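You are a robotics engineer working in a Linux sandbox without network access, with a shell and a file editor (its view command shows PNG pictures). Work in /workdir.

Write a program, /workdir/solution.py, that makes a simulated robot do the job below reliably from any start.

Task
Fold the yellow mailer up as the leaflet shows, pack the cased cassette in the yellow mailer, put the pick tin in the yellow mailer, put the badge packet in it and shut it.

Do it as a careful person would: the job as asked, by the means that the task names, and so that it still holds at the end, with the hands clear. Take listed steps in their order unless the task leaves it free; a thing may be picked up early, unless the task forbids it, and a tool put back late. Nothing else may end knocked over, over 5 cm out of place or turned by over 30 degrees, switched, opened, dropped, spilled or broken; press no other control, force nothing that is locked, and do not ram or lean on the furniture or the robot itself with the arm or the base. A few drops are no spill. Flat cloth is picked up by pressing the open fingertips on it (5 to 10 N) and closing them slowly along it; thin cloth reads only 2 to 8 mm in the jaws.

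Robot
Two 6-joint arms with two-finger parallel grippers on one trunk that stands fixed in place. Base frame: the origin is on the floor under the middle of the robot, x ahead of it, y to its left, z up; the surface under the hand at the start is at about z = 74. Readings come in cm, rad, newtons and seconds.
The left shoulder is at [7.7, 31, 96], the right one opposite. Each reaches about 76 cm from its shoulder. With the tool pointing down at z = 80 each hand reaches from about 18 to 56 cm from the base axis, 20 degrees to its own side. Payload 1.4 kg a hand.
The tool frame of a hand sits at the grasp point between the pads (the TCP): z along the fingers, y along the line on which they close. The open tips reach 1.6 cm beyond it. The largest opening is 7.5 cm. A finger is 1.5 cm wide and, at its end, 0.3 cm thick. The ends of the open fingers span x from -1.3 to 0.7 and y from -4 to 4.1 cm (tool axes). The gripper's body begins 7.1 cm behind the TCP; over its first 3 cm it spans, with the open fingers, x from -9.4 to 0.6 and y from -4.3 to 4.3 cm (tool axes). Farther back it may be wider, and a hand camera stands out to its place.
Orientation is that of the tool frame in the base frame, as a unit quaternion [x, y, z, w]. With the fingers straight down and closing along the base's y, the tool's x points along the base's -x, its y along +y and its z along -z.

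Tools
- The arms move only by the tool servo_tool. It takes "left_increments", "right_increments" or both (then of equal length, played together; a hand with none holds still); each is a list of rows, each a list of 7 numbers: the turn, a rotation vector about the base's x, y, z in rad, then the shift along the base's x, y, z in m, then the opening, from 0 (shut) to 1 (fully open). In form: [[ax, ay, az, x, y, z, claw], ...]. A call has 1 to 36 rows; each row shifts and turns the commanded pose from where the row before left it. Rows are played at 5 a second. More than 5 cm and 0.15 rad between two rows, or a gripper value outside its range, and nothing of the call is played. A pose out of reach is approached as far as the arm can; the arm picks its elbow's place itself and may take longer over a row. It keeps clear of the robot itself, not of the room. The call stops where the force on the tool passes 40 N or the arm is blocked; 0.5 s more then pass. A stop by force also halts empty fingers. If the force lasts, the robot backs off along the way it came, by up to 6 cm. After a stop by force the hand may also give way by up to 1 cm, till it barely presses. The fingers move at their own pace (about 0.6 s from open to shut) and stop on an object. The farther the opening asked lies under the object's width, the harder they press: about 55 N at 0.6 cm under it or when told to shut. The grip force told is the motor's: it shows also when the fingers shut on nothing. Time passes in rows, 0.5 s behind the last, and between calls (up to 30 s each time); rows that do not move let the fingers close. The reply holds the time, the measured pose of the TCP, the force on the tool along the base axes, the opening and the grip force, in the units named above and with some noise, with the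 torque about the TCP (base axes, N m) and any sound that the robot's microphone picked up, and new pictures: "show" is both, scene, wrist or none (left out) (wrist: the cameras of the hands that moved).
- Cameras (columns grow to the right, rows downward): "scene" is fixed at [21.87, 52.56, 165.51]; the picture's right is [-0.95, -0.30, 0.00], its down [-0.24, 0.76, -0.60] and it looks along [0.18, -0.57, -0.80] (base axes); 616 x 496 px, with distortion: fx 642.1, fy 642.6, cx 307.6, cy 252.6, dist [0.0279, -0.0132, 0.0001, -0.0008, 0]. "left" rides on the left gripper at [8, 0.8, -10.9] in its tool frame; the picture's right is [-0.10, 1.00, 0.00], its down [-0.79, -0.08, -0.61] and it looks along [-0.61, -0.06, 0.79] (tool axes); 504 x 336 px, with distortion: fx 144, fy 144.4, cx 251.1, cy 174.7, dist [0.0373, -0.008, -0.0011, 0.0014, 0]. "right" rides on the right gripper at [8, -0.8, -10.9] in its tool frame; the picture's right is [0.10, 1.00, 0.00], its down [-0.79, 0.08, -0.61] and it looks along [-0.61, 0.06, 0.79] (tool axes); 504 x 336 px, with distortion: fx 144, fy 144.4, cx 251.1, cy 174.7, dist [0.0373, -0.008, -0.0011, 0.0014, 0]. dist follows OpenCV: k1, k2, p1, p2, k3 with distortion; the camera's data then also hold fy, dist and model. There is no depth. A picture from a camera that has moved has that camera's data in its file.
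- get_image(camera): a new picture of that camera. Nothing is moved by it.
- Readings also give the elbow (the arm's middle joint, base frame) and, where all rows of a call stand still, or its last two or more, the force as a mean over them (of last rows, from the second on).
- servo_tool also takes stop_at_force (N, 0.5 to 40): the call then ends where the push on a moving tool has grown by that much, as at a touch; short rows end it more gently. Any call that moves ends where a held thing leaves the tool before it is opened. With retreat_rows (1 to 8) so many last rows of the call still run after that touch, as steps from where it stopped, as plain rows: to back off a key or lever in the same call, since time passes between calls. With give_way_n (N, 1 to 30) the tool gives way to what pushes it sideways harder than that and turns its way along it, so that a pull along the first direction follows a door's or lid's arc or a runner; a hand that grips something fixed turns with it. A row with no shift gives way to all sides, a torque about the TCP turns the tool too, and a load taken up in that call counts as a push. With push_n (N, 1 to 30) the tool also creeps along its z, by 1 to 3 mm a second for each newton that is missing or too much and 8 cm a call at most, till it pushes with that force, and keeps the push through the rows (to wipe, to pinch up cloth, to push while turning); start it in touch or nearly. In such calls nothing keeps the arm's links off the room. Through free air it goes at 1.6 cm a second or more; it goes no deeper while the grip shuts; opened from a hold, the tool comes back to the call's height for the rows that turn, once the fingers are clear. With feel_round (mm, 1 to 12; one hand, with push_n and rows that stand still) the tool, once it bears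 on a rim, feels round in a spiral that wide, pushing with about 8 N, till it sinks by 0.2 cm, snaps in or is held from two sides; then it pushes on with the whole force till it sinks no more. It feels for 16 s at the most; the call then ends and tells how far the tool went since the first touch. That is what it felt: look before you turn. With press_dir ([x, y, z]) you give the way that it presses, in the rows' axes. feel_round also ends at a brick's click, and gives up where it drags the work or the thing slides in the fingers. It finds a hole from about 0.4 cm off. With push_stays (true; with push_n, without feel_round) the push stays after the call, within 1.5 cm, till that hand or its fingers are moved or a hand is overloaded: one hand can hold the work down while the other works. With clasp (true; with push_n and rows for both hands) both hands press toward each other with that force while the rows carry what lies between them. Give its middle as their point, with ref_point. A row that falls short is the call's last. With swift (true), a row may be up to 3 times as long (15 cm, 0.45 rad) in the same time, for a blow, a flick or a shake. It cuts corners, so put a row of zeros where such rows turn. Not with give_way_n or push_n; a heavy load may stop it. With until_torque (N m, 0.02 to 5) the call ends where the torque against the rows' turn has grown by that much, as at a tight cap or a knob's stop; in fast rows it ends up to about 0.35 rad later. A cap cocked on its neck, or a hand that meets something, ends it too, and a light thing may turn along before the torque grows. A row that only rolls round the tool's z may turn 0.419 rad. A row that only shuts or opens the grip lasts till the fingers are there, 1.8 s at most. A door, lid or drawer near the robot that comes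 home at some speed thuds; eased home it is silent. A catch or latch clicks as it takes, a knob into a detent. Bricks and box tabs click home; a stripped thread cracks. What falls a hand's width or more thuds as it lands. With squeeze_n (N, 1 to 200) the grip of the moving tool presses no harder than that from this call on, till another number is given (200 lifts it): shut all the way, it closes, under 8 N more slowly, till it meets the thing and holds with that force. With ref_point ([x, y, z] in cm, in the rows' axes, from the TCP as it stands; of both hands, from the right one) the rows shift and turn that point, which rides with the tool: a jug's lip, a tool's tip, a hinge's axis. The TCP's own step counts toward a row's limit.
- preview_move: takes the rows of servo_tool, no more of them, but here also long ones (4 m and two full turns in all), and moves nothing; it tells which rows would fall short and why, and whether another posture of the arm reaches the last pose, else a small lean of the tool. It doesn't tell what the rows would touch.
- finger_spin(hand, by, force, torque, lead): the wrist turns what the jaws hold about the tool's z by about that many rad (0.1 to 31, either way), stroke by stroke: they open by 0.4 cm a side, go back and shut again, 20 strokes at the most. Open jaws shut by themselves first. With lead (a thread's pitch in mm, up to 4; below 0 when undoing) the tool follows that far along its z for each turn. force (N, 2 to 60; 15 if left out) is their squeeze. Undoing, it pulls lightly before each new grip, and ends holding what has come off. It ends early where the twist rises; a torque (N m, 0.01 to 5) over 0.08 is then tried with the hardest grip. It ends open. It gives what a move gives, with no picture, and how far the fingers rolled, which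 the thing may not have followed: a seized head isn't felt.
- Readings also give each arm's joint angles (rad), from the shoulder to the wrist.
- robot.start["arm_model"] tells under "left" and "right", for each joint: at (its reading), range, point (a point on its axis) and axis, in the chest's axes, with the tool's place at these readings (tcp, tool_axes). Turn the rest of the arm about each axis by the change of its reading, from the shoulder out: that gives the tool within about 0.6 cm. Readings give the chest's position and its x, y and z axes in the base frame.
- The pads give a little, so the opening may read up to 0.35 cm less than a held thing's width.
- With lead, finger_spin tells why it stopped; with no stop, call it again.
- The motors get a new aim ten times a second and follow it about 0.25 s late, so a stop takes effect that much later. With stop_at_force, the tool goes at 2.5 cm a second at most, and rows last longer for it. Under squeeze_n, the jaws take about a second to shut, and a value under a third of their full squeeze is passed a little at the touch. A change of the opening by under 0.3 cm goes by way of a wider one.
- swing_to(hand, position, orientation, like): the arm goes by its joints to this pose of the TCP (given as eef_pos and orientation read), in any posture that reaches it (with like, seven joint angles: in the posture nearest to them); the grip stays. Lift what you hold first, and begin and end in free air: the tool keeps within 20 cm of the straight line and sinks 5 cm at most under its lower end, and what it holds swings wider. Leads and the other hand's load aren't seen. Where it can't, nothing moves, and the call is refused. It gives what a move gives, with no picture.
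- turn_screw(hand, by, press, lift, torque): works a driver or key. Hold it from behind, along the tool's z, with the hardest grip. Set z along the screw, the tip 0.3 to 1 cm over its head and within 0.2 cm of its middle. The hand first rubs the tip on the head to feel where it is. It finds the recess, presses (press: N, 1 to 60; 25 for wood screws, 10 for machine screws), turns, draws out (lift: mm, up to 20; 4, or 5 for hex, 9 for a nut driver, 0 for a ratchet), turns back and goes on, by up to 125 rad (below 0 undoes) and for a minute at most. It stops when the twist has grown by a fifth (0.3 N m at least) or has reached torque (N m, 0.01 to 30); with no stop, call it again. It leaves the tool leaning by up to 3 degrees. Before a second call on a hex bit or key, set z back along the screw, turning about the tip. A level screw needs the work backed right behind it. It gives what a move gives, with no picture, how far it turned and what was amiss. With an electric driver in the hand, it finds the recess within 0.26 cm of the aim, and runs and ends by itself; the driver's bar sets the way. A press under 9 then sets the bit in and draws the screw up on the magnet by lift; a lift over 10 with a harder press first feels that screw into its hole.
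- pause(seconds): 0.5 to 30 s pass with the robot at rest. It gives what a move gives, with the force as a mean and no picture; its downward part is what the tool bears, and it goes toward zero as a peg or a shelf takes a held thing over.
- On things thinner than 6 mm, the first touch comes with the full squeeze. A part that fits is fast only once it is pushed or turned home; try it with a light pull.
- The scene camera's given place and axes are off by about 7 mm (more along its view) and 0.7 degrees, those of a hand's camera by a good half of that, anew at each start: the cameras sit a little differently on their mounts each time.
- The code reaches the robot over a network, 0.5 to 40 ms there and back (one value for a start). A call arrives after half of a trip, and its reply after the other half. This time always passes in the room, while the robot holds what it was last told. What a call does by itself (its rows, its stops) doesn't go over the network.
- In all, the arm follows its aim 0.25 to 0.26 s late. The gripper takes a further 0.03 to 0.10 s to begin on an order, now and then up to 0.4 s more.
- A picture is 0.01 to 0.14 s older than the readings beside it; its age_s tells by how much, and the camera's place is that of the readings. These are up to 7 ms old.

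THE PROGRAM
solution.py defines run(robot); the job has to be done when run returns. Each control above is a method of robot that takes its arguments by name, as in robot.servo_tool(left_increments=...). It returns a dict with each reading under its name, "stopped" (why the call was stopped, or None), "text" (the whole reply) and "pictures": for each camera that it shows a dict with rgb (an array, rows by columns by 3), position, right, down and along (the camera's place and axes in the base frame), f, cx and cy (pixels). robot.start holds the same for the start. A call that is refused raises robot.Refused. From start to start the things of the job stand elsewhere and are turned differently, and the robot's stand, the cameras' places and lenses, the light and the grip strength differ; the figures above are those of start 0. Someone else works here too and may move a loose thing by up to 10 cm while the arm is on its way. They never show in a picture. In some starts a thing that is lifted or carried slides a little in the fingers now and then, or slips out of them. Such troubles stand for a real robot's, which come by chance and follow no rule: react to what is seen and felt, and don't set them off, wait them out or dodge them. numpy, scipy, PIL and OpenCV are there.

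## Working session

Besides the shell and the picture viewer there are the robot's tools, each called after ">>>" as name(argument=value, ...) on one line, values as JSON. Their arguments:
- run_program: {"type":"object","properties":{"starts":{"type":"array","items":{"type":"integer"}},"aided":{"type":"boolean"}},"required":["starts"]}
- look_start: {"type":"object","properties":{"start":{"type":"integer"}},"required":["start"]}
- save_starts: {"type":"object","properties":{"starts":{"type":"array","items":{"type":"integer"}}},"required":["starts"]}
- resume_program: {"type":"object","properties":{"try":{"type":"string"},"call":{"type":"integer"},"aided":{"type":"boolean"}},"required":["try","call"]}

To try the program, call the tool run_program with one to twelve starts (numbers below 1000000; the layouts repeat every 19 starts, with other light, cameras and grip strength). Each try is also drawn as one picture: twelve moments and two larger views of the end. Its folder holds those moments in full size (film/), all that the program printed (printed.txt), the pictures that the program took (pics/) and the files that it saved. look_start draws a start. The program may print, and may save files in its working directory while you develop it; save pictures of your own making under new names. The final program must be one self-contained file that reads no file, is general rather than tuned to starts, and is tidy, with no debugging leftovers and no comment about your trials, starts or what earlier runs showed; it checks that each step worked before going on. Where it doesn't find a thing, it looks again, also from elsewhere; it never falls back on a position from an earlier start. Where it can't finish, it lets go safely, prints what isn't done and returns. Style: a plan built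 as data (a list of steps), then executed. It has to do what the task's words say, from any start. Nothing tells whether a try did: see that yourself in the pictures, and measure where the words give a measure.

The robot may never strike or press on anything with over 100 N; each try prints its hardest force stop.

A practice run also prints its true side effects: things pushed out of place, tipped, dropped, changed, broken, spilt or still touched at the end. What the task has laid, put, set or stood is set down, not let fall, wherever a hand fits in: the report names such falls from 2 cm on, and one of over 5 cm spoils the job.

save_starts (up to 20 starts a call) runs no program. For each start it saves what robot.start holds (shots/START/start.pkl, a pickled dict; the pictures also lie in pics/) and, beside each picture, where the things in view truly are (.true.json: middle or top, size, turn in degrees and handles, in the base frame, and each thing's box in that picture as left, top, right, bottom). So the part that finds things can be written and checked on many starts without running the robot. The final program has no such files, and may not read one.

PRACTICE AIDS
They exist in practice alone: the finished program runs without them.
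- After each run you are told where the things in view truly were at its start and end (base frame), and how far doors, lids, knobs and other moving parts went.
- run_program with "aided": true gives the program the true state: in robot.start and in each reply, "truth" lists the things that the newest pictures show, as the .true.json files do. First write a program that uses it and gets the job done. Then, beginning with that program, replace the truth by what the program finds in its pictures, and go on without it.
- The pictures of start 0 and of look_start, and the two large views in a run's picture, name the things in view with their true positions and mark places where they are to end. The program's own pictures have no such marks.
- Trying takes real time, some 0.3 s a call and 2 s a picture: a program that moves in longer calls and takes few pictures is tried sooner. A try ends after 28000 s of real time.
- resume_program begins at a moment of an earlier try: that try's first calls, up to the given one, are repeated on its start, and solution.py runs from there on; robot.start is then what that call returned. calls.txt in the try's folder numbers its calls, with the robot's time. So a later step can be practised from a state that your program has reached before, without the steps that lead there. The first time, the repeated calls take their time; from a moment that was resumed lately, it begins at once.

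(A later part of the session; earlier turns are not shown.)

```bash
cd /workdir && cat dev/i_plan.py dev/g_items.py; cat ed.py
```

```text
# ---------------------------------------------------------------- the plan

# A step's "springs" name the folds that move if it has to let go midway: likely angle, least and most.
# A "whole" step counts only when it has run to its end.
Step = namedtuple("Step", "title act check arguments springs tries whole", defaults=(None, (), {}, 5, False))

BACK = {"back wall": (25, 0, 70)}
LID = {"lid": (15, -10, 100), "tuck": (45, 20, 100), "left lid wing": (55, -5, 95), "right lid wing": (55, -5, 95)}


def sprung_wall(side):
    return {f"{side} outer wall": (48, 0, 92), f"{side} wall top": (45, 0, 92), f"{side} inner wall": (35, 0, 100)}


PLAN = [
    Step("find the mailer and the things to pack", survey, whole=True),
    Step("bring far things within reach", gather, all_in_reach, tries=6),
    Step("choose where to fold", choose_middle, whole=True),
    Step("make room for folding", make_room, has_room, ("ears",), tries=6),
    Step("square the blank up", square_up, is_square, tries=8),
    Step("fold the left back ear", fold_back_ear, back_ear_stands, ("left",), {"left back ear": (45, 0, 120)}),
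    Step("fold the right back ear", fold_back_ear, back_ear_stands, ("right",), {"right back ear": (45, 0, 120)}),
    Step("make room for rolling the walls", make_room, has_room, ("walls",)),
    Step("crease the back wall", crease_back_wall, back_wall_stays, (18, 38.5), BACK),
    Step("crease the front wall", crease_front_wall, front_wall_is_creased, (), {"front wall": (15, 0, 50)}),
    Step("bend the back wall further", crease_back_wall, back_wall_stays, (33, None), BACK),
    Step("raise the back wall halfway", crease_back_wall, back_wall_stays, (42, 41), BACK),
    Step("stand the front wall up", stand_front_wall, front_wall_stands, (), {"front wall": (60, 0, 120)}, 6, True),
    Step("fold the right front ear in", fold_front_ear, front_ear_stands, ("right",), {"right front ear": (45, -20, 130)}),
    Step("fold the left front ear in", fold_front_ear, front_ear_stands, ("left",), {"left front ear": (45, -20, 130)}),
    Step("roll the left wall in", roll_wall, wall_is_rolled, ("left",), {"back wall": (45, 20, 95), **sprung_wall("left")}),
    Step("roll the right wall in", roll_wall, wall_is_rolled, ("right",), sprung_wall("right")),
    Step("set the box in the middle", place_box, box_is_placed),
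    Step("pack the cased cassette", pack, is_packed, ("cased cassette",), tries=6),
    Step("pack the pick tin", pack, is_packed, ("pick tin",), tries=6),
    Step("pack the badge packet", pack, is_packed, ("badge packet",), tries=6),
    Step("crease the tuck flap", crease_tuck, tuck_is_creased, (), {"lid": (0, -10, 20), "tuck": (25, 0, 70)}),
    Step("fold the lid's wings in", enter_wings, wings_are_in, (), LID),
    Step("shut the lid", shut_lid, lid_is_shut, (), {"lid": (45, 10, 100), "tuck": (50, 20, 100)}),
    Step("press the lid home", press_lid, lid_is_shut, (), {"lid": (90, 40, 100)}, 2),
]


def let_go(job):
    """Opens both hands a little, backs them off the work and takes them up."""
    hands = job.hands
    for side in SIDES:
        opening = min(JAWS, max(3, hands.width(side) + 1))
        now = hands.aim[side] = hands.pose(side)
        job.go(side, (now, opening), base=WORLD, rest=2, exact=False)
        if now[2, 3] < TABLE + 12 and hands.reaches(side, backed(now, 4)):
            with suppress(Trouble):
                job.go(side, (backed(now, 4), opening), base=WORLD, step=1.5)
    job.stand_by()
    for side in SIDES:
        hands.reset(side)


def recover(job, step):
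    """After trouble: lets go and sees how things now stand; tells whether that worked."""
    try:
        let_go(job)
        if job.room:
            for name, limits in step.springs.items():
                if name not in job.mailer.locked:
                    job.expect(name, *limits)
            job.look(3)
        return True
    except (Trouble, job.robot.Refused) as trouble:
        print(f"Trouble while letting go: {trouble}.")
        return False


def carry_out(job, step):
    """Tries a step till its check passes; tells whether it did."""
    for _ in range(step.tries):
        try:
            step.act(job, *step.arguments)
            seen = True
        except (Trouble, job.robot.Refused) as trouble:
            print(f"Trouble ({step.title}): {trouble}.")
            seen = recover(job, step) and not step.whole
        if seen and (step.check is None or step.check(job, *step.arguments)):
            return True
        print(f"Not yet done: {step.title}.")
    return False


def run(robot):
    job = Job(robot)
    for index, step in enumerate(PLAN):
        if not carry_out(job, step):
            print("Not done: " + "; ".join(rest.title for rest in PLAN[index:]) + ".")
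            return
    print("The mailer is folded, packed and shut.")


# ---------------------------------------------------------------- steps: looking round and making room

def survey(job):
    """Looks at the blank from several sides, which also calibrates the arms, then finds the rest."""
    mailer = job.mailer
    views = job.views()
    mailer.search(views, 25, 180)
    middle = np.clip(mailer.pose[1, 3], -12, 2)
    for x, aside, height, yaw, lean, toward in [(38, 12, 15, 0, 10, 0), (42, 17, 14, 0, 55, 90), (32, 15, 15, 70, 10, 0),
                                                (45, 12, 16, 0, 50, 0), (38, 29, 22, 0, 20, 0)]:
        job.move({side: [(put((x, middle - sign * aside, TABLE + height), attitude(sign * yaw, lean, sign * toward)), JAWS)]
                  for side, sign in SIDES.items()}, WORLD, rest=2)
        views += job.views()
    mailer.search(views[::2], 12, 40)
    mailer.errors = mailer.fit(views, np.geomspace(6, 0.5, 14), (3, 3, 0.1, 1, 1, 10))[0]
    if not mailer.track(views, 1, {}) or min(np.divide(*mailer.support(views[camera::3])) for camera in range(3)) < 0.6:
        raise Trouble("the cameras do not agree on the flat mailer")
    for item in job.items.values():
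        if item.search(views[:3] + views[-6:]) < 0.62:
            find(job, item)
    job.room = Room(views, mailer, job.items.values())


def find(job, item):
    """Looks for an item from more and more places."""
    sign = SIDES[item.side]
    for looks, (x, aside) in enumerate([(None, None), (36, 26), (44, 34), (46, 19), (30, 34), (30, 14)]):
        if x:
            job.travel(item.side, put((x, job.middle - sign * aside, TABLE + 22), attitude(0, 25, 0)), JAWS, rest=2)
        if item.search(job.views("scene", item.side)) > 0.63 - 0.025 * looks:
            return
    raise Trouble(f"the {item.name} is not to be seen")


def is_too_far(job, item):
    """Whether a flat item lies beyond all grasps that are steep enough to be sure."""
    grasps = [grasp for grasp in all_grasps() if not grasp.short and grasp.lean <= 30]
    return item.size[2] < 3 and not any(job.hands.reaches(item.side, item.pose @ holding(item, grasp, True))
                                        for grasp in grasps)


def draw_near(job, item):
    """Hooks the shut fingers behind a flat item and slides it toward the arm. Rolled on its side, the hand reaches farthest."""
    def hand(ahead, z, lean, roll=90):
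        x, y, _ = item.pose[:3, 3] - job.hands.arm[side].points[0]
        azimuth = np.degrees(np.arctan2(y, x))
        point = level(item.pose)[:3, 3] + ahead * heading(azimuth) + z * Z
        return put(point, attitude(azimuth + roll, lean, azimuth))

    side = item.side
    job.travel(side, hand(-10, 15, 35, 0), 0, rest=2)
    find(job, item)
    ways = ([hand(ahead, 6, lean), hand(ahead, 0.5, lean), hand(-2, 0.4, 42), hand(-1, 7, 42)]
            for ahead in np.arange(6.5, 0, -0.5) for lean in (45, 52, 58))
    above, *rest = next((way for way in ways if job.hands.reaches(side, *way)), [None])
    if above is None:
        raise Trouble(f"the {item.name} is out of reach")
    job.go(side, (above, 0), base=WORLD)
    job.go(side, *[(pose, 0) for pose in rest], base=WORLD, step=1)
    job.go(side, (hand(-16, 15, 25, 0), 4), base=WORLD, rest=2)
    find(job, item)


def is_hemmed_in(job, item):
    """Whether the fingers cannot get down round a flat item."""
    return item.size[2] < 3 and (item.stuck or not any(can_take(job, item, item.pose, grasp, job.box)
                                                       for grasp in all_grasps()))


def draw_clear(job, item):
    """Presses the shut fingers on a flat item and slides it to the nearest open place."""
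    def hand(pose, z, lean):
        x, y, _ = item.pose[:3, 3] - job.hands.arm[side].points[0]
        azimuth = np.degrees(np.arctan2(y, x))
        return put(pose[:3, 3] + (item.size[2] / 2 + z) * Z, attitude(azimuth, lean, azimuth))

    def way_to(shift, lean):
        beyond = frame(1.2 * shift) @ item.pose
        return [hand(item.pose, 7, lean), hand(item.pose, -1.2, lean), hand(beyond, -1.2, lean), hand(beyond, 7, lean)]

    def is_open(place):
        around = item.footprint(place, 1, 3)
        return (job.room.is_free(around).all() and not any(other.covers(around, 0).any() for other in job.loose(item))
                and (job.packing or not job.mailer.covers(carry(invert(job.mailer.pose), item.footprint(place, 0, 0))).any())
                and any(can_take(job, item, place, grasp, job.box) for grasp in all_grasps()[:6]))

    side = item.side
    shifts = [distance * heading(angle) for distance in range(3, 14, 2) for angle in range(0, 360, 30)]
    ways = (way_to(shift, lean) for shift in shifts if is_open(frame(shift) @ item.pose) for lean in (25, 40, 0, -28))
    way = next((way for way in ways if job.is_clear(side, way, job.box, 0)), None)
    if way is None:
        raise Trouble(f"there is no room round the {item.name}")
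    above, pressed, *rest = way
    job.travel(side, above, 0, rest=1)
    if descend(job, side, [raised(pressed, 4.5), raised(pressed, 2.2), pressed], 0) < 2.2:
        job.go(side, *[(pose, 0) for pose in rest], base=WORLD, step=1)
    item.stuck = False
    job.stand_by(side)
    find(job, item)


def free_up(job, item):
    """Slides a flat item to where it can be picked up, if it cannot be where it lies."""
    if is_too_far(job, item):
        draw_near(job, item)
        job.stand_by(item.side)
    elif is_hemmed_in(job, item):
        draw_clear(job, item)


def gather(job):
    for item in job.items.values():
        free_up(job, item)


def all_in_reach(job):
    return not any(is_too_far(job, item) or is_hemmed_in(job, item) for item in job.items.values())


def flat_place(job, y):
    """Where the blank is to lie for folding: on the table's edge at most, and short of what stands behind."""
    return squared(min(max(35, job.room.near + 6), job.room.far(y) - 32), y)


# Where the leaning hands pass low over the table, as (half width, from y, to y) in the blank's frame.
SWEPT_LOW = [(27, -3, 19)]
SWEPT_TALL = {"ears": [(35.5, 8.5, 29), (29.5, -1.5, 9), (26.5, -16, 0)], "walls": [(36.5, -16, 10.5), (22, 0, 33)]}


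def barred(job, item, middle, stages):
    """A test for the points that the blank or a hand will sweep over in these stages of the work at this y."""
    flat = flat_place(job, middle)
    places = [blend(job.mailer.pose, flat, share) for share in np.linspace(0, 1, 6)] + [squared(41, middle)]
    places = [invert(place) for place in places]
    swept = [area for stage in stages for area in SWEPT_TALL[stage]] if item.size[2] > 3 else SWEPT_LOW

    def test(points):
        x, y, _ = carry(invert(flat), points).T
        return (any(np.any((abs(x) < half) & (low < y) & (y < high)) for half, low, high in swept)
                or any(job.mailer.covers(carry(place, points)).any() for place in places))
    return test


def in_the_way(job, middle, stage, margin):
    """The items that have to be moved before a stage, the outermost first."""
    items = [item for item in job.items.values() if (stage == "ears" or item.size[2] > 3)
             and (barred(job, item, middle, [stage])(item.footprint(item.pose, margin, margin))
                  or item.size[2] < 3 and not can_pack(job, item, item.pose, margin))]
    return sorted(items, key=lambda item: -abs(item.pose[1, 3] - middle))


def way_out(job, item, middle, stage):
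    """A way to take an item to where it can stay for the rest of the folding, or at least for this stage."""
    lasting = stage == "ears" and item.size[2] > 3 and way_aside(job, item, barred(job, item, middle, SWEPT_TALL))
    return lasting or way_aside(job, item, barred(job, item, middle, [stage]))


def choose_middle(job):
    """Picks the y for the folding that needs few things moved, with a place for each of them."""
    def trouble(middle):
        moves = len(in_the_way(job, middle, "ears", 1) + in_the_way(job, middle, "walls", 1))
        return 10 * moves + abs(middle - job.mailer.pose[1, 3]) / 2 + (middle + 4) ** 2 / 4

    def homeless(middle):
        poses, count = {item: item.pose for item in job.items.values()}, 0
        for item in in_the_way(job, middle, "ears", 0.5):
            way = way_out(job, item, middle, "ears")
            count += way is None
            item.pose = way[1] if way else item.pose
        for item, pose in poses.items():
            item.pose = pose
        return count

    counts = {}
    for middle in sorted(range(-12, 5, 2), key=trouble):
        counts[middle] = homeless(middle)
        if not counts[middle]:
            break
    job.middle = min(counts, key=counts.get)


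def make_room(job, stage):
    for item in in_the_way(job, job.middle, stage, 0.5):
        free_up(job, item)
        if way_out(job, item, job.middle, stage):
            move_aside(job, item, lambda: way_out(job, item, job.middle, stage))


def has_room(job, stage):
    return not any(is_hemmed_in(job, item) or way_out(job, item, job.middle, stage)
                   for item in in_the_way(job, job.middle, stage, -0.5))


def square_up(job):
    """Slides the blank to its place under the fingertips of both hands. It slips, so they go farther than it has to."""
    job.look(2)
    if is_square(job):
        return
    place = flat_place(job, job.middle)
    ends = np.array([[-12, 0, 0], [12, 0, 0]])
    shares = np.linspace(0, min(1.6, 12 / abs(carry(job.towards(place), ends) - ends).max()), 8)

    def path_for(x, y, lean):
        rotation = job.towards(place)[:3, :3] @ attitude(90, lean, 90 + np.sign(x) * 30)
        return [put(carry(job.towards(place, share), (x, y, 0)), rotation) for share in shares]

    spots = {}
    for side, sign in SIDES.items():
        choices = [(sign * x, y, lean) for lean in (0, 15, 30) for x, y in ((12, 0), (10, 6), (16, 0), (10, -5), (9, 12))]
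        spots[side] = job.easiest(side, choices, lambda spot: [raised(pose, z) for pose in path_for(*spot) for z in (0, 12)])
    job.move({side: [(raised(path_for(*spots[side])[0], 12), 0)] for side in SIDES})
    job.look(2)
    job.move({side: [(raised(path_for(*spots[side])[0], 2), 0)] for side in SIDES})
    job.move({side: [(raised(path_for(*spots[side])[0], -1.2), 0)] for side in SIDES}, step=1.0)
    job.drag({side: [raised(pose, -1.2) for pose in path_for(*spots[side])[1:]] for side in SIDES})
    job.mailer.pose = job.mailer.pose @ job.towards(place, shares[-1] / 1.6)
    job.stand_by()
    job.look(3)


def is_square(job):
    offset = gap(job.mailer.pose, flat_place(job, job.middle))
    return np.hypot(*offset[:2]) < 2.5 and abs(np.degrees(offset[5])) < 6


# ---------------------------------------------------------------- steps: picking and packing

Grasp = namedtuple("Grasp", "skew short lean flip")

PACKING_PLACE = squared(40, -3)


def packing_grasps(item, skews=(0, 12, -12)):
    """The grasps with which the wrist passes the upright lid."""
    leans = (20, 26) if item.size[0] < 8 else (0, 10) if item.size[2] > 3 else [0]
    return [Grasp(*values) for values in product(skews, [0], leans, (0, 180))]


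def all_grasps():
    return [Grasp(*values) for values in product((0, 12, -12, 24, -24), (0, 1.5), (0, 15, 30, -20, -30, 40), (0, 180))]


def holding(item, grasp, skewed=False):
    """The tool's pose in an item's frame. A skewed grasp turns the item square as the fingers shut."""
    height = max(item.size[2] - 2.5, 0.3 + 0.65 * np.sin(np.radians(abs(grasp.lean))))
    tool = put((-grasp.short, 0, height - item.size[2] / 2), attitude(*np.array([grasp.skew * skewed, grasp.lean, grasp.skew * skewed])))
    return frame(rotation=turn(Z, grasp.flip)) @ tool


def hovering(job, item, tool, box):
    """Where the hand can take its last look, or None; a standing item shows its colour only from the side."""
    aside = tool[:3, 1] * np.sign(tool[1, 1])
    poses = [frame(7 * Z + distance * aside) @ tool for distance in ((12, -12, 8) if item.size[2] > 3 else [0])]
    return next((pose for pose in poses if pose[1, 3] > -50 and job.is_clear(item.side, [pose], box)), None)


def can_take(job, item, pose, grasp, box):
    tool = pose @ holding(item, grasp, True)
    tips = carry(tool, list(product((-2, 0.7), (-4.3, 4.3), [1])))
    return ((item.size[2] > 3 or job.room.is_free(item.footprint(pose, -2, 1.3)).all())
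            and not any(other.covers(tips, 0).any() for other in job.loose(item))
            and job.is_clear(item.side, [tool, raised(tool, 9)], box) and hovering(job, item, tool, box) is not None)


def packing_poses(job, item, grasp):
    """In the mailer's frame: the tool beside the box, over it and down in it.
    A standing cassette goes along the back wall; the lying things go on the floor, or on a lying cassette."""
    cassette, height = job.items["cased cassette"], CARD + item.size[2] / 2
    if item.size[2] > 3:
        place = frame((item.slot, 3.4, height), turn(X, 6) @ turn(Z, 180))
    elif item is cassette:
        place = frame((item.slot, 0, height), turn(Z, 180))
    else:
        place = frame((item.slot, -1.7, height + cassette.size[2] * (cassette.size[2] < 3)), turn(Z, 90))
    tool = place @ holding(item, grasp._replace(flip=0))
    above = frame((0, -2.4 if item.size[2] > 3 else -0.5, 10)) @ tool
    return frame((SIDES[item.side] * 19 - item.slot, -2, 1)) @ above, above, tool


def way_in(job, item, pose, box, **limits):
    """A grasp for packing an item that lies at this pose, and the way from there to the box; None if there is none."""
    for grasp in packing_grasps(item, **limits):
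        if can_take(job, item, pose, grasp, box):
            start = raised(pose @ holding(item, grasp, True), 5)
            way = job.way_round(item.side, start, box @ packing_poses(job, item, grasp)[0], box)
            if way:
                return grasp, [start, *way]
    return None


def can_pack(job, item, pose, margin, **limits):
    """Whether an item could be packed from a pose, even if the box came to stand a little nearer to it than planned."""
    box = frame(unit((pose - PACKING_PLACE)[:3, 3] * (1, 1, 0)) * (1.5 + margin)) @ PACKING_PLACE
    return way_in(job, item, pose, box if job.box is None else job.box, **limits) is not None


def sidle_up(item, tool):
    """A way round an item that barely fits the jaws: one finger comes down beside it and pushes, the other follows."""
    def tipped(angle, push):
        aside = JAWS / 2 - item.size[1] / 2 + push
        return about(carry(tool, (0, JAWS / 2 - aside, 1.6)), along, angle) @ tool @ frame((0, -aside, 0))

    along = unit(np.cross(Z, tool[:3, 1]))
    return [raised(tipped(17, -1.4), 3), tipped(17, -1.4), tipped(17, 0.8), tipped(0, 1.3)]


def pick_up(job, item, plan):
    """Lifts an item, looking again just before. The plan gives a grasp and a place for it, which are returned."""
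    side, opening = item.side, min(JAWS, item.size[1] + 3.3)
    for _ in range(4):
        way = plan()
        if way is None:
            raise Trouble(f"there is no way to move the {item.name}")
        before, grasp = item.pose, way[0]
        tool = before @ holding(item, grasp, True)
        job.travel(side, hovering(job, item, tool, job.box), opening, rest=2)
        match, item.pose = item.fit(job.views(side), before)
        change = gap(before, item.pose)
        if match < 0.5:
            find(job, item)
        elif np.linalg.norm(change[:3]) < 2 and abs(change[5]) < 0.2:
            tool = item.pose @ holding(item, grasp, True)
            tight = opening - item.size[1] < 1.5
            poses = sidle_up(item, tool) if tight else [raised(tool, 4), raised(tool, 2), tool]
            job.go(side, (raised(tool, 6), opening), base=WORLD)
            if descend(job, side, poses, opening, 0.8 if tight else 1.5) > 1.4:
                item.stuck = True
                raise Trouble(f"the fingers do not get down beside the {item.name}")
            job.pinch(side, item.size[1] - 0.5, item.size[1] + 0.4, squeeze_n=25)
            job.go(side, (raised(poses[-1], 4), 0), base=WORLD, step=1.5)
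            return way
    raise Trouble(f"the {item.name} keeps moving")


def descend(job, side, poses, opening, step=1.5):
    """Takes a hand down through poses as long as nothing holds it up; returns how far it stays above the last."""
    for pose in poses:
        job.go(side, (pose, opening), base=WORLD, step=step, rest=1)
        height = job.hands.pose(side)[2, 3]
        if height > pose[2, 3] + 1.6:
            break
    return height - poses[-1][2, 3]


def lower(job, item, tool, above):
    """Takes the held item down till the tool is at this pose; returns how far it stays above that."""
    job.go(item.side, (above, 0), base=WORLD, step=3)
    job.check_hold(item.side, item.size[1] - 0.5, item.size[1] + 0.4)
    return descend(job, item.side, [raised(tool, 4), raised(tool, 2), tool], 0)


def release(job, item, above):
    opening = min(JAWS, job.hands.width(item.side) + 1.0)
    job.grip(item.side, opening, rest=2)
    job.go(item.side, (above, opening), base=WORLD, step=1.5, squeeze_n=200)


def set_down(job, item, tool):
    lower(job, item, tool, raised(tool, 4))
    release(job, item, raised(tool, 4))


def free_places(job, item, is_barred):
    """Places on the item's side of the table from which it can be packed, the nearest first."""
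    spots = product(np.arange(22, 62, 1.5), np.arange(6, 54, 1.5) * -SIDES[item.side])
    for x, y in sorted(spots, key=lambda xy: np.linalg.norm(xy - item.pose[:2, 3])):
        centre = np.array([[x, y, TABLE]])
        if not job.room.is_free(centre).all() or is_barred(centre):
            continue
        for yaw in range(-80, 100, 20):
            place = frame((x, y, item.pose[2, 3]), turn(Z, yaw))
            fingers = item.footprint(place, 0.5, 2)
            if (job.room.is_free(fingers).all() and item.footprint(place, 0, 0)[:, 1].min() > job.room.right
                    and not any(other.covers(fingers, 0.5).any() for other in job.loose(item))
                    and not is_barred(item.footprint(place, 1.2, 1.2)) and can_pack(job, item, place, 1.2, skews=[0])):
                yield place
                yield place @ frame(rotation=turn(Z, 180))


def way_aside(job, item, is_barred):
    """A grasp, and a free place not barred to which it can take the item; None if there is none."""
    places = list(islice(free_places(job, item, is_barred), 100))
    for grasp in all_grasps():
        if places and can_take(job, item, item.pose, grasp, job.box):
            start = raised(item.pose @ holding(item, grasp, True), 4)
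            for place in places:
                tool = place @ holding(item, grasp)
                between = [blend(start, raised(tool, 4), share) for share in (1, 0.75, 0.5, 0.25)]
                if job.is_clear(item.side, [tool, *between], job.box):
                    return grasp, place
    return None


def move_aside(job, item, plan):
    grasp, item.pose = pick_up(job, item, plan)
    set_down(job, item, item.pose @ holding(item, grasp))
    job.stand_by(item.side)
    find(job, item)


def peek(job, item):
    """Looks into the box from above and notes whether the item is there."""
    job.go(item.side, (leaning(0, -2, 12, 15), 4), rest=2)
    views = job.look(1.5)
    reach = 2.2 if item.size[2] < 3 else 20
    item.packed = max(item.area_in_box(view, job.mailer.pose, reach) for view in views) > 4
    job.go(item.side, (leaning(SIDES[item.side] * 16, -4, 14, 20), 4))
    job.stand_by(item.side)


def pack(job, name):
    """Puts an item in the box. If it does not go down there, it is taken back to where it lay."""
    def near_box(points):
        return (abs(carry(invert(job.box), points)[:, 0]) < 19).any()

    item = job.items[name]
    if item.lifted:
        peek(job, item)
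        if item.packed:
            return
    find(job, item)
    free_up(job, item)
    if way_in(job, item, item.pose, job.box) is None:
        move_aside(job, item, lambda: way_aside(job, item, near_box))
    grasp, way = pick_up(job, item, lambda: way_in(job, item, item.pose, job.box))
    item.lifted = True
    job.go(item.side, *[(pose, 0) for pose in way], base=WORLD, step=3)
    job.check_hold(item.side, item.size[1] - 0.5, item.size[1] + 0.4)
    job.look(1.5)
    _, above, tool = (job.box @ pose for pose in packing_poses(job, item, grasp))
    if lower(job, item, tool, above) > 2.5:
        job.go(item.side, *[(pose, 0) for pose in [above, *way[::-1]]], base=WORLD, step=3)
        set_down(job, item, raised(way[0], -5))
        raise Trouble(f"the {name} does not go down into the box")
    if item.size[2] < 3:        # the tuck flap needs a gap behind the front wall
        job.go(item.side, (frame((0, 1.3, 0)) @ job.aim(item.side), 0), step=0.5)
    release(job, item, above)
    peek(job, item)


def is_packed(job, name):
    return job.items[name].packed
def sub(f,*pairs):
    f='/workdir/dev/'+f; s=open(f).read()
    for a,b in pairs:
        assert s.count(a)==1,(f,a,s.count(a))
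        s=s.replace(a,b)
    open(f,'w').write(s)
def between(f,a,b,new):
    f='/workdir/dev/'+f; s=open(f).read(); i=s.index(a); j=s.index(b,i) if b else len(s)
    open(f,'w').write(s[:i]+new+s[j:])
```

```bash
cd /workdir && cat dev/h_fold.py | head -330
```

```text
# ---------------------------------------------------------------- steps: folding up the tray

def springs_back_to(angle):
    """Where a fold comes to rest after it has been bent this far."""
    return 0.55 * (angle - 11)


def near_place(job):
    return squared(max(35, job.room.near + 6), job.middle)


def wall_place(job):
    return frame(1.5 * X) @ near_place(job)


def fold_back_ear(job, side):
    """One hand holds the blank; a finger of the other works the ear's edge up, slips under it and lays it right over."""
    sign, helper, ear = SIDES[side], OTHER[side], f"{side} back ear"

    def finger(x, z, lean=62):
        return put((sign * x, 9.5, z), attitude(90, lean, 90 + sign * 90), -sign * 2.17), 3.75

    def arc(radius, angle):
        x, _, z = spot("right back ear", {"right back ear": angle}, 9 + radius, 0)
        return finger(x, z, max(52, 62 - angle / 10))

    job.move({side: [finger(17, 12, 40)], helper: [(leaning(-sign * 8, 2, 12, 25), 4)]})
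    job.hold_down(helper, -sign * 3.5, 9.5, lean=10, opening=4, depth=3.8)
    job.go(side, finger(16.5, 4))
    for _ in range(4):
        job.expect(ear, job.folds[ear], 0, 60)
        job.look()
        job.go(side, finger(16, 2), finger(15.8, -0.6), step=1)
        job.go(side, finger(12.6, -0.5), step=0.5)
        if job.folds[ear] > 9:
            break
        job.go(side, *[arc(3.6 + angle / 80, angle) for angle in range(10, 61, 10)], step=0.8)
        job.go(side, finger(16.5, 4), step=1.5)
    else:
        raise Trouble(f"the finger does not get under the {ear}")
    job.expect(ear, 90, 0, 120)
    job.go(side, *[arc(3.8, angle) for angle in (*range(10, 171, 16), 180, 190)], step=1.2)
    job.go(side, finger(6, 4, 52), finger(8, 8, 52), step=2)
    job.rise(helper, 6)
    job.move({side: [finger(16, 13, 35)], helper: [(frame((-sign * 10, -4, 7)) @ job.aim(helper), 4)]})
    job.look()


def back_ear_stands(job, side):
    return job.folds[f"{side} back ear"] > 72


def hold_flap(job):
    job.hold_down("left", -16.5, -2, lean=25, opening=JAWS, depth=1.4)


def take_back_ear(job, least_lean=0):
    """Pinches the right back ear, the handle for the back wall; returns the tool's pose and its lean."""
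    def at(lean):
        return put(spot("right back ear", job.folds, 12.5, 10.9, CARD / 2), attitude(90, lean, 90), depth=0.9)

    job.rise("right")
    lean = job.easiest("right", np.arange(least_lean, 40, 5), lambda lean: [at(lean), raised(at(lean), 7)])
    job.go("right", (raised(at(lean), 7), 3), rest=1)
    job.look()
    job.go("right", (raised(at(lean), 4), 3), (at(lean), 3), step=1.5)
    job.pinch("right", 0.1, 0.6)
    if job.folds["base"] < 5:
        return at(lean), lean
    wall = job.folds["back wall"]
    angles = np.linspace(wall - job.folds["base"], wall + 3, 5)
    job.go("right", *[(with_back_wall(job, at(lean), angle), 0) for angle in angles], step=1.5)
    job.folds["base"] = 0
    hold_flap(job)
    leave_back_ear(job)
    return take_back_ear(job, least_lean)


def leave_back_ear(job):
    job.grip("right", 3, rest=1)
    job.go("right", (raised(backed(job.aim("right"), 4), 3), 3), step=2)


def with_back_wall(job, tool, angle, opened=0):
    """Where a tool that holds the right back ear gets to as the wall is turned to an angle and the ear is opened."""
    ear = "right back ear"
    return placement(ear, {"back wall": angle, ear: job.folds[ear] - opened}) @ invert(placement(ear, job.folds)) @ tool


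def forward_place(job, x, wall):
    """A place near this x from which the lid, raised with the back wall, stays short of what stands behind."""
    x = max(x + max(0, job.middle) / 2, job.room.near + 10.5)
    return squared(min(x, job.room.far(job.middle) - 32 + 0.27 * wall), job.middle)


def crease_back_wall(job, rest, forward):
    """Bends the back wall up so that it stays at an angle; takes the mailer forward unless that needs another go."""
    tool, lean = take_back_ear(job)
    job.rise("left")
    start = job.folds["back wall"]
    top = min(11 + (rest + 6) / 0.55, start + 62 - lean)
    end = max(start, springs_back_to(top))
    place = forward_place(job, forward, end) if forward and (end > rest + 1 or start > rest - 4) else near_place(job)
    job.expect("back wall", start, 0, 70)
    # The table's friction helps the bend when the mailer is pulled, and twists the ear out of line when it is pushed.
    pulled = place[0, 3] < job.mailer.pose[0, 3]
    job.go("right", *[(job.towards(place, share * pulled) @ with_back_wall(job, tool, start + share * (top - start)), 0)
                      for share in np.linspace(0, 1, 9)[1:]], step=1.5, rest=15)
    job.go("right", *[(job.towards(place, pulled) @ with_back_wall(job, tool, angle), 0)
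                      for angle in np.linspace(top, end + 5, 5)[1:]], step=1.5)
    job.go("right", (job.towards(place) @ with_back_wall(job, tool, end + 2), 0), step=1.5)
    job.mailer.pose, job.folds["back wall"] = place, end
    if end < 40:
        hold_flap(job)
    leave_back_ear(job)
    job.look(1.5)


def back_wall_stays(job, rest, forward):
    behind = forward and forward_place(job, forward, rest)[0, 3] - job.mailer.pose[0, 3] > 2.5
    return job.folds["back wall"] > rest - 4 and not behind


def crease_front_wall(job):
    """The left hand holds the front wall down while the right tips the rest of the blank up."""
    def thumb(z, x=-7):
        return put((x, -7.6, z), turn(X, 15) @ attitude(0, 20, 0)), 0

    def tipped(angle):
        return about(np.array([0, -5.9, CARD / 2]), X, angle) @ tool, 0

    tool, _ = take_back_ear(job)
    job.rise("left")
    job.go("left", thumb(12, -10), thumb(8), thumb(1.5))
    job.go("left", thumb(-1.8), step=0.7)
    top = job.easiest("right", range(60, 40, -4), lambda angle: [tipped(angle)[0]])
    job.expect("front wall", 22, 0, 50)
    job.go("right", *[tipped(angle) for angle in np.linspace(0, top, 9)[1:]], step=1.5, rest=10)
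    job.go("right", *[tipped(angle) for angle in np.linspace(top, 24, 6)[1:]], step=2)
    job.go("left", thumb(3), thumb(12, -12))
    job.go("right", *[tipped(angle) for angle in (16, 8, 0)], step=2, rest=2)
    job.look(1.5)
    hold_flap(job)
    leave_back_ear(job)


def front_wall_is_creased(job):
    return job.folds["front wall"] > 15


def stand_front_wall(job):
    """The left hand pinches the front wall's edge and bends it far over, so that it springs back to upright."""
    def hand(angle, tilt, opening, along=5.5, inward=CARD / 2, slant=45, outer=False, sink=0.0):
        axes = np.c_[np.cross(Z, heading(90 - slant)), Z, heading(90 - slant)]
        rotation = placement("front wall", {"front wall": tilt})[:3, :3] @ axes
        point = spot("front wall", {"front wall": angle}, -5, -5.9 - along, inward) - sink * Z
        return put(point, rotation, -opening / 2 * outer), opening

    def under():
        start = job.folds["front wall"]
        return hand(start, max(55, start), 4, 5.8, -0.9, outer=True)[0]

    job.move({"right": [(leaning(14, 0, 14, 20), 3)], "left": [(put((-12, -10, 13), attitude(45, 20, 45)), 4)]})
    job.go("left", (backed(under(), 5), 4), step=3, rest=1)
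    job.expect("front wall", job.folds["front wall"], 0, 100)
    job.look()
    start = job.folds["front wall"]
    job.expect("front wall", start, 0, 120)
    job.go("left", (backed(under(), 4), 4), (under(), 4), step=1)
    first = max(60, start)
    job.go("left", hand(max(40, start), max(58, start), 2.5, inward=0, outer=True), hand(first, first, 0, sink=0.8),
           step=0.7, rest=2)
    job.check_hold("left", 0.1, 0.6)
    place = near_place(job)
    job.go("left", *[(job.towards(place, min(1, (angle - first) / (115 - first))) @ hand(angle, angle, 0, sink=0.2 + angle / 150)[0], 0)
                     for angle in np.linspace(first, 126, 8)[1:]], step=1.5)
    job.mailer.pose, job.folds["front wall"] = place, 122
    job.expect("front wall", 122, 90, 140)
    job.look(1.5)
    job.hold_down("right", 4.6, 3, lean=10, opening=1.5, depth=3.6, force=12)
    job.expect("front wall", 86, 30, 120)
    job.go("left", hand(140, 120, 2.4, 6.2, 0, outer=True), hand(152, 108, 3.3, 6.4, 0, 40, True),
           hand(166, 96, 3.8, 6.4, 0, 38, True), step=1)
    job.go("left", hand(180, 94, 3.8, 6.6, 0, 38, True), step=0.7)
    job.hands.wait(12)
    off = hand(80, 90, 3.8, 6.2, -0.7, 38, True)[0]
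    job.go("left", *[hand(angle, 90, 3.8, 6.2, 0, 38, True) for angle in range(165, 89, -15)], (off, 3.8),
           (backed(off, 5), 3.8), step=1.5)
    for side in SIDES:
        job.expect(f"{side} front ear", -10, -30, 20)
    job.stand_by("left")
    job.look()


def front_wall_stands(job):
    return job.folds["front wall"] > 74


def fold_front_ear(job, side):
    """One hand holds the blank; the other pinches the ear from above and turns it right round."""
    sign, ear = SIDES[side], f"{side} front ear"

    def hand(angle, turned=None, wall=None):
        folds = {**job.folds, "front wall": wall or job.folds["front wall"]}
        rotation = placement(ear, {**folds, ear: turned or angle})[:3, :3] @ np.c_[-sign * X, sign * Z, Y]
        return put(spot(ear, {**folds, ear: angle}, sign * 12.9, -10.7, CARD / 2), rotation)

    job.hold_down(OTHER[side], -sign * 16.5, 0, lean=0, opening=JAWS, depth=2.0)
    job.rise(side)
    first = max(28, job.folds[ear])
    job.go(side, (backed(hand(job.folds[ear], first), 7), 4), rest=1)
    job.look()
    start = job.folds[ear]
    job.expect(ear, 90, -20, 130)
    job.go(side, (backed(hand(start, first), 5), 4), (hand(start, first), 4), step=1.5)
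    job.go(side, (hand(first), 0), step=0.7, rest=2)
    job.check_hold(side, 0.1, 0.6)
    job.go(side, *[(hand(angle), 0) for angle in np.linspace(first, 168, 13)[1:]], step=1, rest=15)
    # An ear on a wall that leans outward would prop the side wall's top up, so the wall is left leaning inward.
    job.go(side, *[(hand(angle), 0) for angle in range(150, 89, -12)], (hand(90, wall=97), 0), step=1, rest=2)
    job.grip(side, 3, rest=1)
    job.go(side, (raised(job.aim(side), 8), 3), step=2)
    job.folds["front wall"] = 86
    job.look()


def front_ear_stands(job, side):
    return 75 < job.folds[f"{side} front ear"] < 110


def hold_back_wall_up(job):
    """The right hand holds the wall upright by its ear, leant and turned out to leave room for the left one."""
    if job.folds["base"] < 5 and job.folds["left outer wall"] < 15:
        hold_flap(job)
    tool, _ = take_back_ear(job, np.clip(job.folds["back wall"] - 36, 0, 30))
    job.rise("left", 9)
    start, place = job.folds["back wall"], wall_place(job)
    job.go("right", *[(job.towards(place, share) @ with_back_wall(job, tool, start + share * (95 - start), 9 * share), 0)
                      for share in np.linspace(0, 1, 7)[1:]], step=1.5, rest=5)
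    job.mailer.pose = place
    job.expect("back wall", 92, 32, 104)
    job.look(2)
    if job.folds["back wall"] < 84:
        raise Trouble("the back wall did not come up")


def take_left_wall(job, y=2.5, z=4.0, lean=45):
    """The left hand pinches its finished wall, farther back if its camera would come close to the robot."""
    def hand(y, z):
        return leaning(-8.95, y, z, lean)

    y = next((y for y in np.arange(y, 4.5) if job.reaches("left", hand(y - 2, z))), 4.5)
    job.go("left", (hand(y, 11), 3.4), step=3)
    job.go("left", (hand(y, z), 3.4), step=1.5)
    job.pinch("left", 0.6, 1.4)


def wall_hand(side, x, z, lean, opening):
    """A hand at a side wall with the inner face of its outer finger at a point, leant toward the box."""
    sign = SIDES[side]
    return put((sign * x, 0.5, z), turn(Y, sign * lean) @ attitude(90, 30, 90), sign * opening / 2), opening


def lift_side_wall(job, side, held):
    """The other hand rolls the box, so that a finger gets under the long flap and stands it up."""
    sign, helper = SIDES[side], OTHER[side]

    def under(outer, bend, along):
        folds = {"right outer wall": outer, "right wall top": bend, "right inner wall": bend}
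        return wall_hand(side, *spot("right inner wall", folds, 17.32 + along, 0)[::2], min(55, 38 + outer / 2.5), 0)

    rolled = about(np.array([-sign * 9.32, 0, 0]), Y, -sign * 9) @ held
    job.move({helper: [(rolled, 0)], side: [wall_hand(side, 26.5, 9, 25, 0)]}, step=2)
    job.go(side, wall_hand(side, 26, 1.3, 32, 0), wall_hand(side, 24, 1.2, 40, 0), wall_hand(side, 21.8, 1.4, 46, 0), step=1.5)
    job.move({helper: [(held, 0)], side: [under(25, 4, 3.2)]}, step=1)
    job.go(side, *[under(angle, angle / 8, 2.8) for angle in (40, 55, 70, 85)], step=1.5)
    job.folds.update({f"{side} wall top": 6, f"{side} inner wall": 5})
    job.expect(f"{side} outer wall", 84, 0, 100)
    job.look()
    if job.folds[f"{side} outer wall"] < 65:
        raise Trouble(f"the {side} wall did not come up")


def over_wall(side, angle, radius, lean, opening, ahead=0.0):
    """A hand with a finger on the long flap as that is folded over the top of a side wall by an angle."""
    x, _, z = np.array([9.32, 0, 7.46]) + turn(Y, -angle) @ [-ahead, 0, radius]
    return wall_hand(side, x, z, lean, opening)


def catching_path(side):
    """The way of a hand onto a side wall that has been rolled before and has sprung half open."""
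    return [wall_hand(side, *place, 6.4) for place in ((19, 15, 40), (14, 12, 52), (12, 9.5, 55), (7, 10, 45))]


def curling_path(side):
    return [over_wall(side, *values) for values in
            ((70, 4.1, 28, 6.4, 0.5), (95, 4.5, 14, 6.4, 0.5), (120, 5.0, 0, 5.8, 0.4), (138, 5.8, -10, 5.6, 0.3))]


def curl_side_wall(job, side, held):
    """One finger rolls the long flap inward and down while the other stays outside the wall."""
    if job.folds[f"{side} wall top"] + job.folds[f"{side} inner wall"] < 45:
        lift_side_wall(job, side, held)
        path = [over_wall(side, *values) for values in ((10, 3.4, 55, 3), (20, 3.5, 52, 5.5), (45, 3.8, 42, 6.2, 0.4))]
    else:
        first, *path = catching_path(side)
        job.go(side, first)
    job.go(side, *path, step=1.2)
    job.go(side, *curling_path(side), step=1)
    job.folds.update({f"{side} outer wall": 90, f"{side} wall top": 95, f"{side} inner wall": 42})


def seat_side_wall(job, side):
    """Squeezes the inner wall against the outer, then presses the wall down with the palm till its tabs click home."""
    def squeezing(opening):
        x, _, z = np.array([9.5, 0, 7.6]) + turn(Y, -15) @ [-opening, 0, -4.9]
        return wall_hand(side, x, z, -15, opening)

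    def astride(z, opening, back=0.0):
        return leaning(SIDES[side] * 8.9, 0.5 - back, z, 33), opening

    def press(slack, force):
        job.grip(side, slack, rest=3)
        for depth in np.arange(1, 6.1, 0.7):
            job.go(side, astride(-depth, slack, depth / 4), step=0.5)
            if job.hands.force(side)[2] > force:
                break
        job.go(side, astride(2.5, slack), step=1)
```

```bash
cd /workdir && cat dev/h_fold.py | tail -n +331
```

```text
    clicks = job.hands.clicks
    try:
        job.go(side, squeezing(4.6), squeezing(1.6), step=0.5)
        for slack in (1.0, 0.85, 1.15):
            job.grip(side, 0, rest=3)
            job.go(side, astride(3, 0), step=0.5)
            job.check_hold(side, 0.6, 1.4)
            press(slack, 25)
            if job.hands.clicks > clicks:
                break
        else:
            job.go(side, *[*catching_path(side), *curling_path(side)][::-1], step=1.2)
            raise Trouble(f"the tabs of the {side} wall do not click home")
    finally:
        if job.hands.clicks > clicks:
            for part in ("outer wall", "wall top", "inner wall", "front ear", "back ear"):
                job.folds[f"{side} {part}"] = 90
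                job.mailer.locked.add(f"{side} {part}")
    press(1.4, 18)
    job.go(side, astride(3, 2.5), step=1)


def leave_side_wall(job, side):
    """Opens the fingers and draws them out, tipped away from the other hand."""
    sign = SIDES[side]
    tipped = about(np.array([sign * 8.95, 0, 6.5]), Y, sign * 14) @ job.aim(side)
    job.grip(side, 3.2, rest=1)
    job.go(side, (tipped, 3.2), (frame((sign * 1.5, -2, 7)) @ tipped, 3.2), step=2)
    job.stand_by(side)


def roll_wall(job, side):
    """Rolls a side wall in over the ears. The first needs the back wall held up, the second is held by the first."""
    if side == "left":
        hold_back_wall_up(job)
        curl_side_wall(job, side, about(np.array([0, 5.9, CARD / 2]), X, -4) @ job.aim("right"))
    else:
        take_left_wall(job, z=4.2, lean=52)
        slide_box(job, wall_place(job))
        job.look(1.5)
        curl_side_wall(job, side, job.aim("left"))
        leave_side_wall(job, "left")
        job.look()
    seat_side_wall(job, side)
    leave_side_wall(job, side)
    if side == "left":
        leave_back_ear(job)
        job.stand_by("right")
    job.expect("back wall", 85, 30, 95)
    job.look(2)


def wall_is_rolled(job, side):
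    return f"{side} inner wall" in job.mailer.locked and job.folds["back wall"] > 76


def box_is_at(job, place):
    offset = gap(job.mailer.pose, place)
    return np.hypot(*offset[:2]) < 2.5 and abs(np.degrees(offset[5])) < 6


def take_box(job):
    """Pinches the box's left wall, clear of the lid's wing."""
    job.look(1.5)
    take_left_wall(job, *((2.5, 3.5) if job.folds["lid"] < 8 else (-2.2, 5)))


def slide_box(job, place):
    job.go("left", (job.towards(place) @ job.aim("left"), 0), step=1.5, rest=2)
    job.mailer.pose = place


def move_box(job, place):
    take_box(job)
    slide_box(job, place)
    leave_side_wall(job, "left")
    job.look(1.5)


def place_box(job):
    job.middle = PACKING_PLACE[1, 3]
    move_box(job, PACKING_PLACE)
    job.packing = True


def box_is_placed(job):
    return box_is_at(job, PACKING_PLACE)


# ---------------------------------------------------------------- steps: shutting the lid

SHUTTING_PLACE = squared(41.5, -1)


def crease_tuck(job):
    """The left hand holds the box while the right pinches the tuck flap and bends it forward."""
    def hand(lid, tuck, opening, tilt=None):
        folds = {**job.folds, "lid": lid, "tuck": tuck}
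        axes = np.c_[np.cross(Z, -heading(55)), Z, -heading(55)]
        rotation = placement("tuck", {**folds, "tuck": tilt or tuck})[:3, :3] @ axes
        return put(spot("tuck", folds, 4, 28.95, CARD / 2), rotation), opening

    job.packing = False
    take_box(job)
    slide_box(job, squared(39, -3))
    job.look()
    lid, tuck = job.folds["lid"], job.folds["tuck"]
    job.expect("tuck", 46, 0, 70)
    job.go("right", (backed(hand(lid, tuck, 5, tuck + 15)[0], 5.5), 5))
    job.go("right", hand(lid, tuck, 5, tuck + 12), step=1.5)
    job.go("right", hand(3, tuck + 6, 0), rest=2)
    job.check_hold("right", 0.1, 0.6)
    job.go("right", *[hand(3 - angle / 8.4, angle, 0) for angle in np.linspace(tuck + 6, 92, 7)[1:]], step=1.5)
    job.go("right", *[hand((48 - angle) / 6, angle, 0) for angle in (80, 65, 48)], step=1.5)
    job.go("right", hand(0, 48, 4), (backed(hand(0, 48, 4)[0], 5), 4), step=2)
    job.go("right", (leaning(20, -3, 22, 30), 4))
    slide_box(job, SHUTTING_PLACE)
    leave_side_wall(job, "left")
    job.look(1.5)


def tuck_is_creased(job):
    return job.folds["tuck"] > 35


def enter_wings(job):
    """Both hands pinch the lid's wings, fold them in and start them between the walls. One then presses the lid on."""
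    def hand(side, wing, lid, tilt=0):
        sign, name = SIDES[side], f"{side} lid wing"
        wing = max(wing, start[name])
        fingers = -heading(90 - sign * 48)
        axes = np.c_[np.cross(sign * Z, fingers), sign * Z, fingers]
        rotation = placement(name, {**start, "lid": lid, name: max(wing, tilt)})[:3, :3] @ axes
        return put(spot(name, {**start, "lid": lid, name: wing}, sign * 13.3, 20.7, CARD / 2), rotation)

    def both(opening, *states, back=0, **options):
        job.move({side: [(backed(hand(side, *state), back), opening) for state in states] for side in SIDES}, **options)

    def way_off(side, lid):
        clear = backed(hand(side, 90, lid), 3.5)
        return [hand(side, 90, lid), clear, frame((SIDES[side] * 7, 0, 2)) @ clear @ frame(rotation=turn(Y, 15))]

    def leave_wing(side):
        job.go(side, *[(pose, 2.5) for pose in way_off(side, low)], step=2)
        job.stand_by(side)

    def on_tuck(lid, tuck, off=0.2):
        return put(spot("tuck", {**start, "lid": lid, "tuck": tuck}, 2.5, 27.75, -off), attitude(90, 15, 90)), 0

    def folding(wing):
        states = [*[(angle, lid) for angle in (15, 30, 45, 60, 72, 84)], (wing - 4, (lid + half) / 2),
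                  *[(wing, angle) for angle in np.linspace(half, low, 5)]]
        return {side: [(hand(side, *state), 0) for state in states] for side in SIDES}

    job.look(1.5)
    if not box_is_at(job, SHUTTING_PLACE):
        move_box(job, SHUTTING_PLACE)
    start = dict(job.folds)
    lid, half = start["lid"], max(start["lid"], 102 - start["back wall"])
    both(5, (0, lid, 18), back=5, rest=1)
    job.look()
    both(5, (0, lid, 14), step=1.5)
    both(0, (8, lid), rest=2)
    for side in SIDES:
        job.check_hold(side, 0.1, 0.6)
    low = min(job.easiest(side, np.arange(120, 109, -2) - start["back wall"], lambda angle: way_off(side, angle))
              for side in SIDES)
    # The wrists all but meet over the box, so the wings go only as far past square as there is room for.
    wing = next((wing for wing in range(95, 89, -1) if job.gets_along(folding(wing))), 89)
    job.move(folding(wing), step=1, rest=2)
    job.folds["lid"] = low
    leave_wing("right")
    job.go("right", (leaning(18, -4, 24, 20), 0), on_tuck(low, start["tuck"], 4))
    job.go("right", on_tuck(low, start["tuck"] + 6), step=1)
    leave_wing("left")
    job.go("right", *[on_tuck(angle, 44 + angle / 4) for angle in np.linspace(low, 72, 9)[1:]], step=0.8, rest=5)
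    job.go("right", (raised(job.aim("right"), 9), 0), step=1.5)
    job.stand_by()
    job.expect("lid", 42, 0, 70)
    job.expect("tuck", 45, 20, 80)
    for side in SIDES:
        job.expect(f"{side} lid wing", 86, 35, 95)
    job.look(1.5)


def wings_are_in(job):
    return job.folds["lid"] > 30 and all(job.folds[f"{side} lid wing"] > 72 for side in SIDES)


def fork_pose(y, z, lean, opening=JAWS, finger=1):
    """The right hand, opening toward the lid, with the tip of its front (1) or rear (-1) finger at a place."""
    rotation = turn(X, lean) @ turn(Y, 26) @ attitude(180)
    return frame((0, y, z) - rotation @ [0.7, finger * opening / 2, 1.6], rotation)


def lift_lid(job):
    """Raises the lid by the edge of the tuck flap, till that flap can swing in over the front wall."""
    def under(lid, ahead=1.3):
        _, y, z = spot("tuck", {**job.folds, "lid": lid}, 0, 31.55)
        return fork_pose(y + ahead, z - 1.9, 42), JAWS

    lid = job.folds["lid"]
    job.go("right", (raised(under(lid, -2)[0], 10), JAWS), under(lid, -2), step=3)
    job.go("right", *[under(angle) for angle in np.linspace(lid, 36, 6)], under(36, -3), step=1)
    job.go("right", (raised(job.aim("right"), 7), JAWS))
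    job.stand_by("right")
    job.expect("lid", 45, 10, 90)
    job.expect("tuck", 45, 20, 80)
    job.look(1.5)


def shut_lid(job):
    """The left hand backs the box. The right one forks the tuck flap, steers it behind the front wall and presses."""
    def prop(x, y, z):
        return put((x, y, z), attitude(0, 54, 0)), 5.5

    def fork(y, z, lean, opening=JAWS, finger=1, step=0.6):
        pose = fork_pose(y, z, lean, opening, finger)
        job.go("right", (frame(bias) @ pose, opening), step=step)
        reached = carry(invert(job.mailer.pose) @ job.hands.pose("right") @ invert(pose), (0, y, z))
        bias[1:] = np.clip(bias + 0.7 * ((0, y, z) - reached), -2.5, 2.5)[1:]

    def leaves_room(x):
        way = [(fork_pose(y, z, 16), JAWS) for y, z in ((-5, 21), (-4.5, 18), (-4, 15), (-2, 13), (-0.5, 11))]
        return job.gets_along({"right": way, "left": [prop(x, 8.5, 5)] * len(way)})

    bias = np.zeros(3)
    job.look(1.5)
    if job.folds["lid"] + job.folds["back wall"] > 141:
        lift_lid(job)
    across = next(filter(leaves_room, (3, 2, 1)), 0)
    job.go("left", prop(-15, 9, 11), prop(-13, 11.2, 6), prop(across, 11.2, 5))
    job.go("left", prop(across, 9.2, 5), step=0.7)
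    fork(-6, 21, 15, step=4)
    job.look(1.5)
    fork(-6, 15.8, 15, step=1)
    for y, z in ((-6.1, 14), (-5.5, 12.3), (-4.3, 11.2), (-4.1, 10.8)):
        fork(y, z, 18)
    for values in ((-4.1, 10.4, 22, 5.6), (-4.2, 9.4, 27, 5.3), (-4.4, 8.4, 32, 5.2), (-4.7, 8.3, 22, 5.3), (-5, 8.3, 12, 5.5)):
        fork(*values)
    bias[1] = 0
    for values in ((0.2, 9.3, 7, 6.3), (-0.2, 8.8, 2), (-0.6, 8, 0), (-0.6, 6.8, 0)):
        fork(*values, finger=-1)
    job.expect("lid", 95, 10, 100)
    job.expect("tuck", 84, 30, 100)
    job.go("right", (raised(job.aim("right"), 10), JAWS), step=1)
    job.go("left", prop(across, 11.2, 5), prop(-14, 11.2, 7))
    job.stand_by()
    job.look(1.5)


def press_lid(job):
    job.go("right", (leaning(0, -3, 13, 15), 0))
    job.go("right", (leaning(0, -3, 3, 15), 0), step=1, rest=3)
    job.go("right", (leaning(0, -3, 13, 15), 0), step=1.5)
    job.stand_by()
    job.expect("lid", 95, 40, 100)
    job.look(1.5)


def lid_is_shut(job):
    return job.folds["lid"] + job.folds["back wall"] > 172
```

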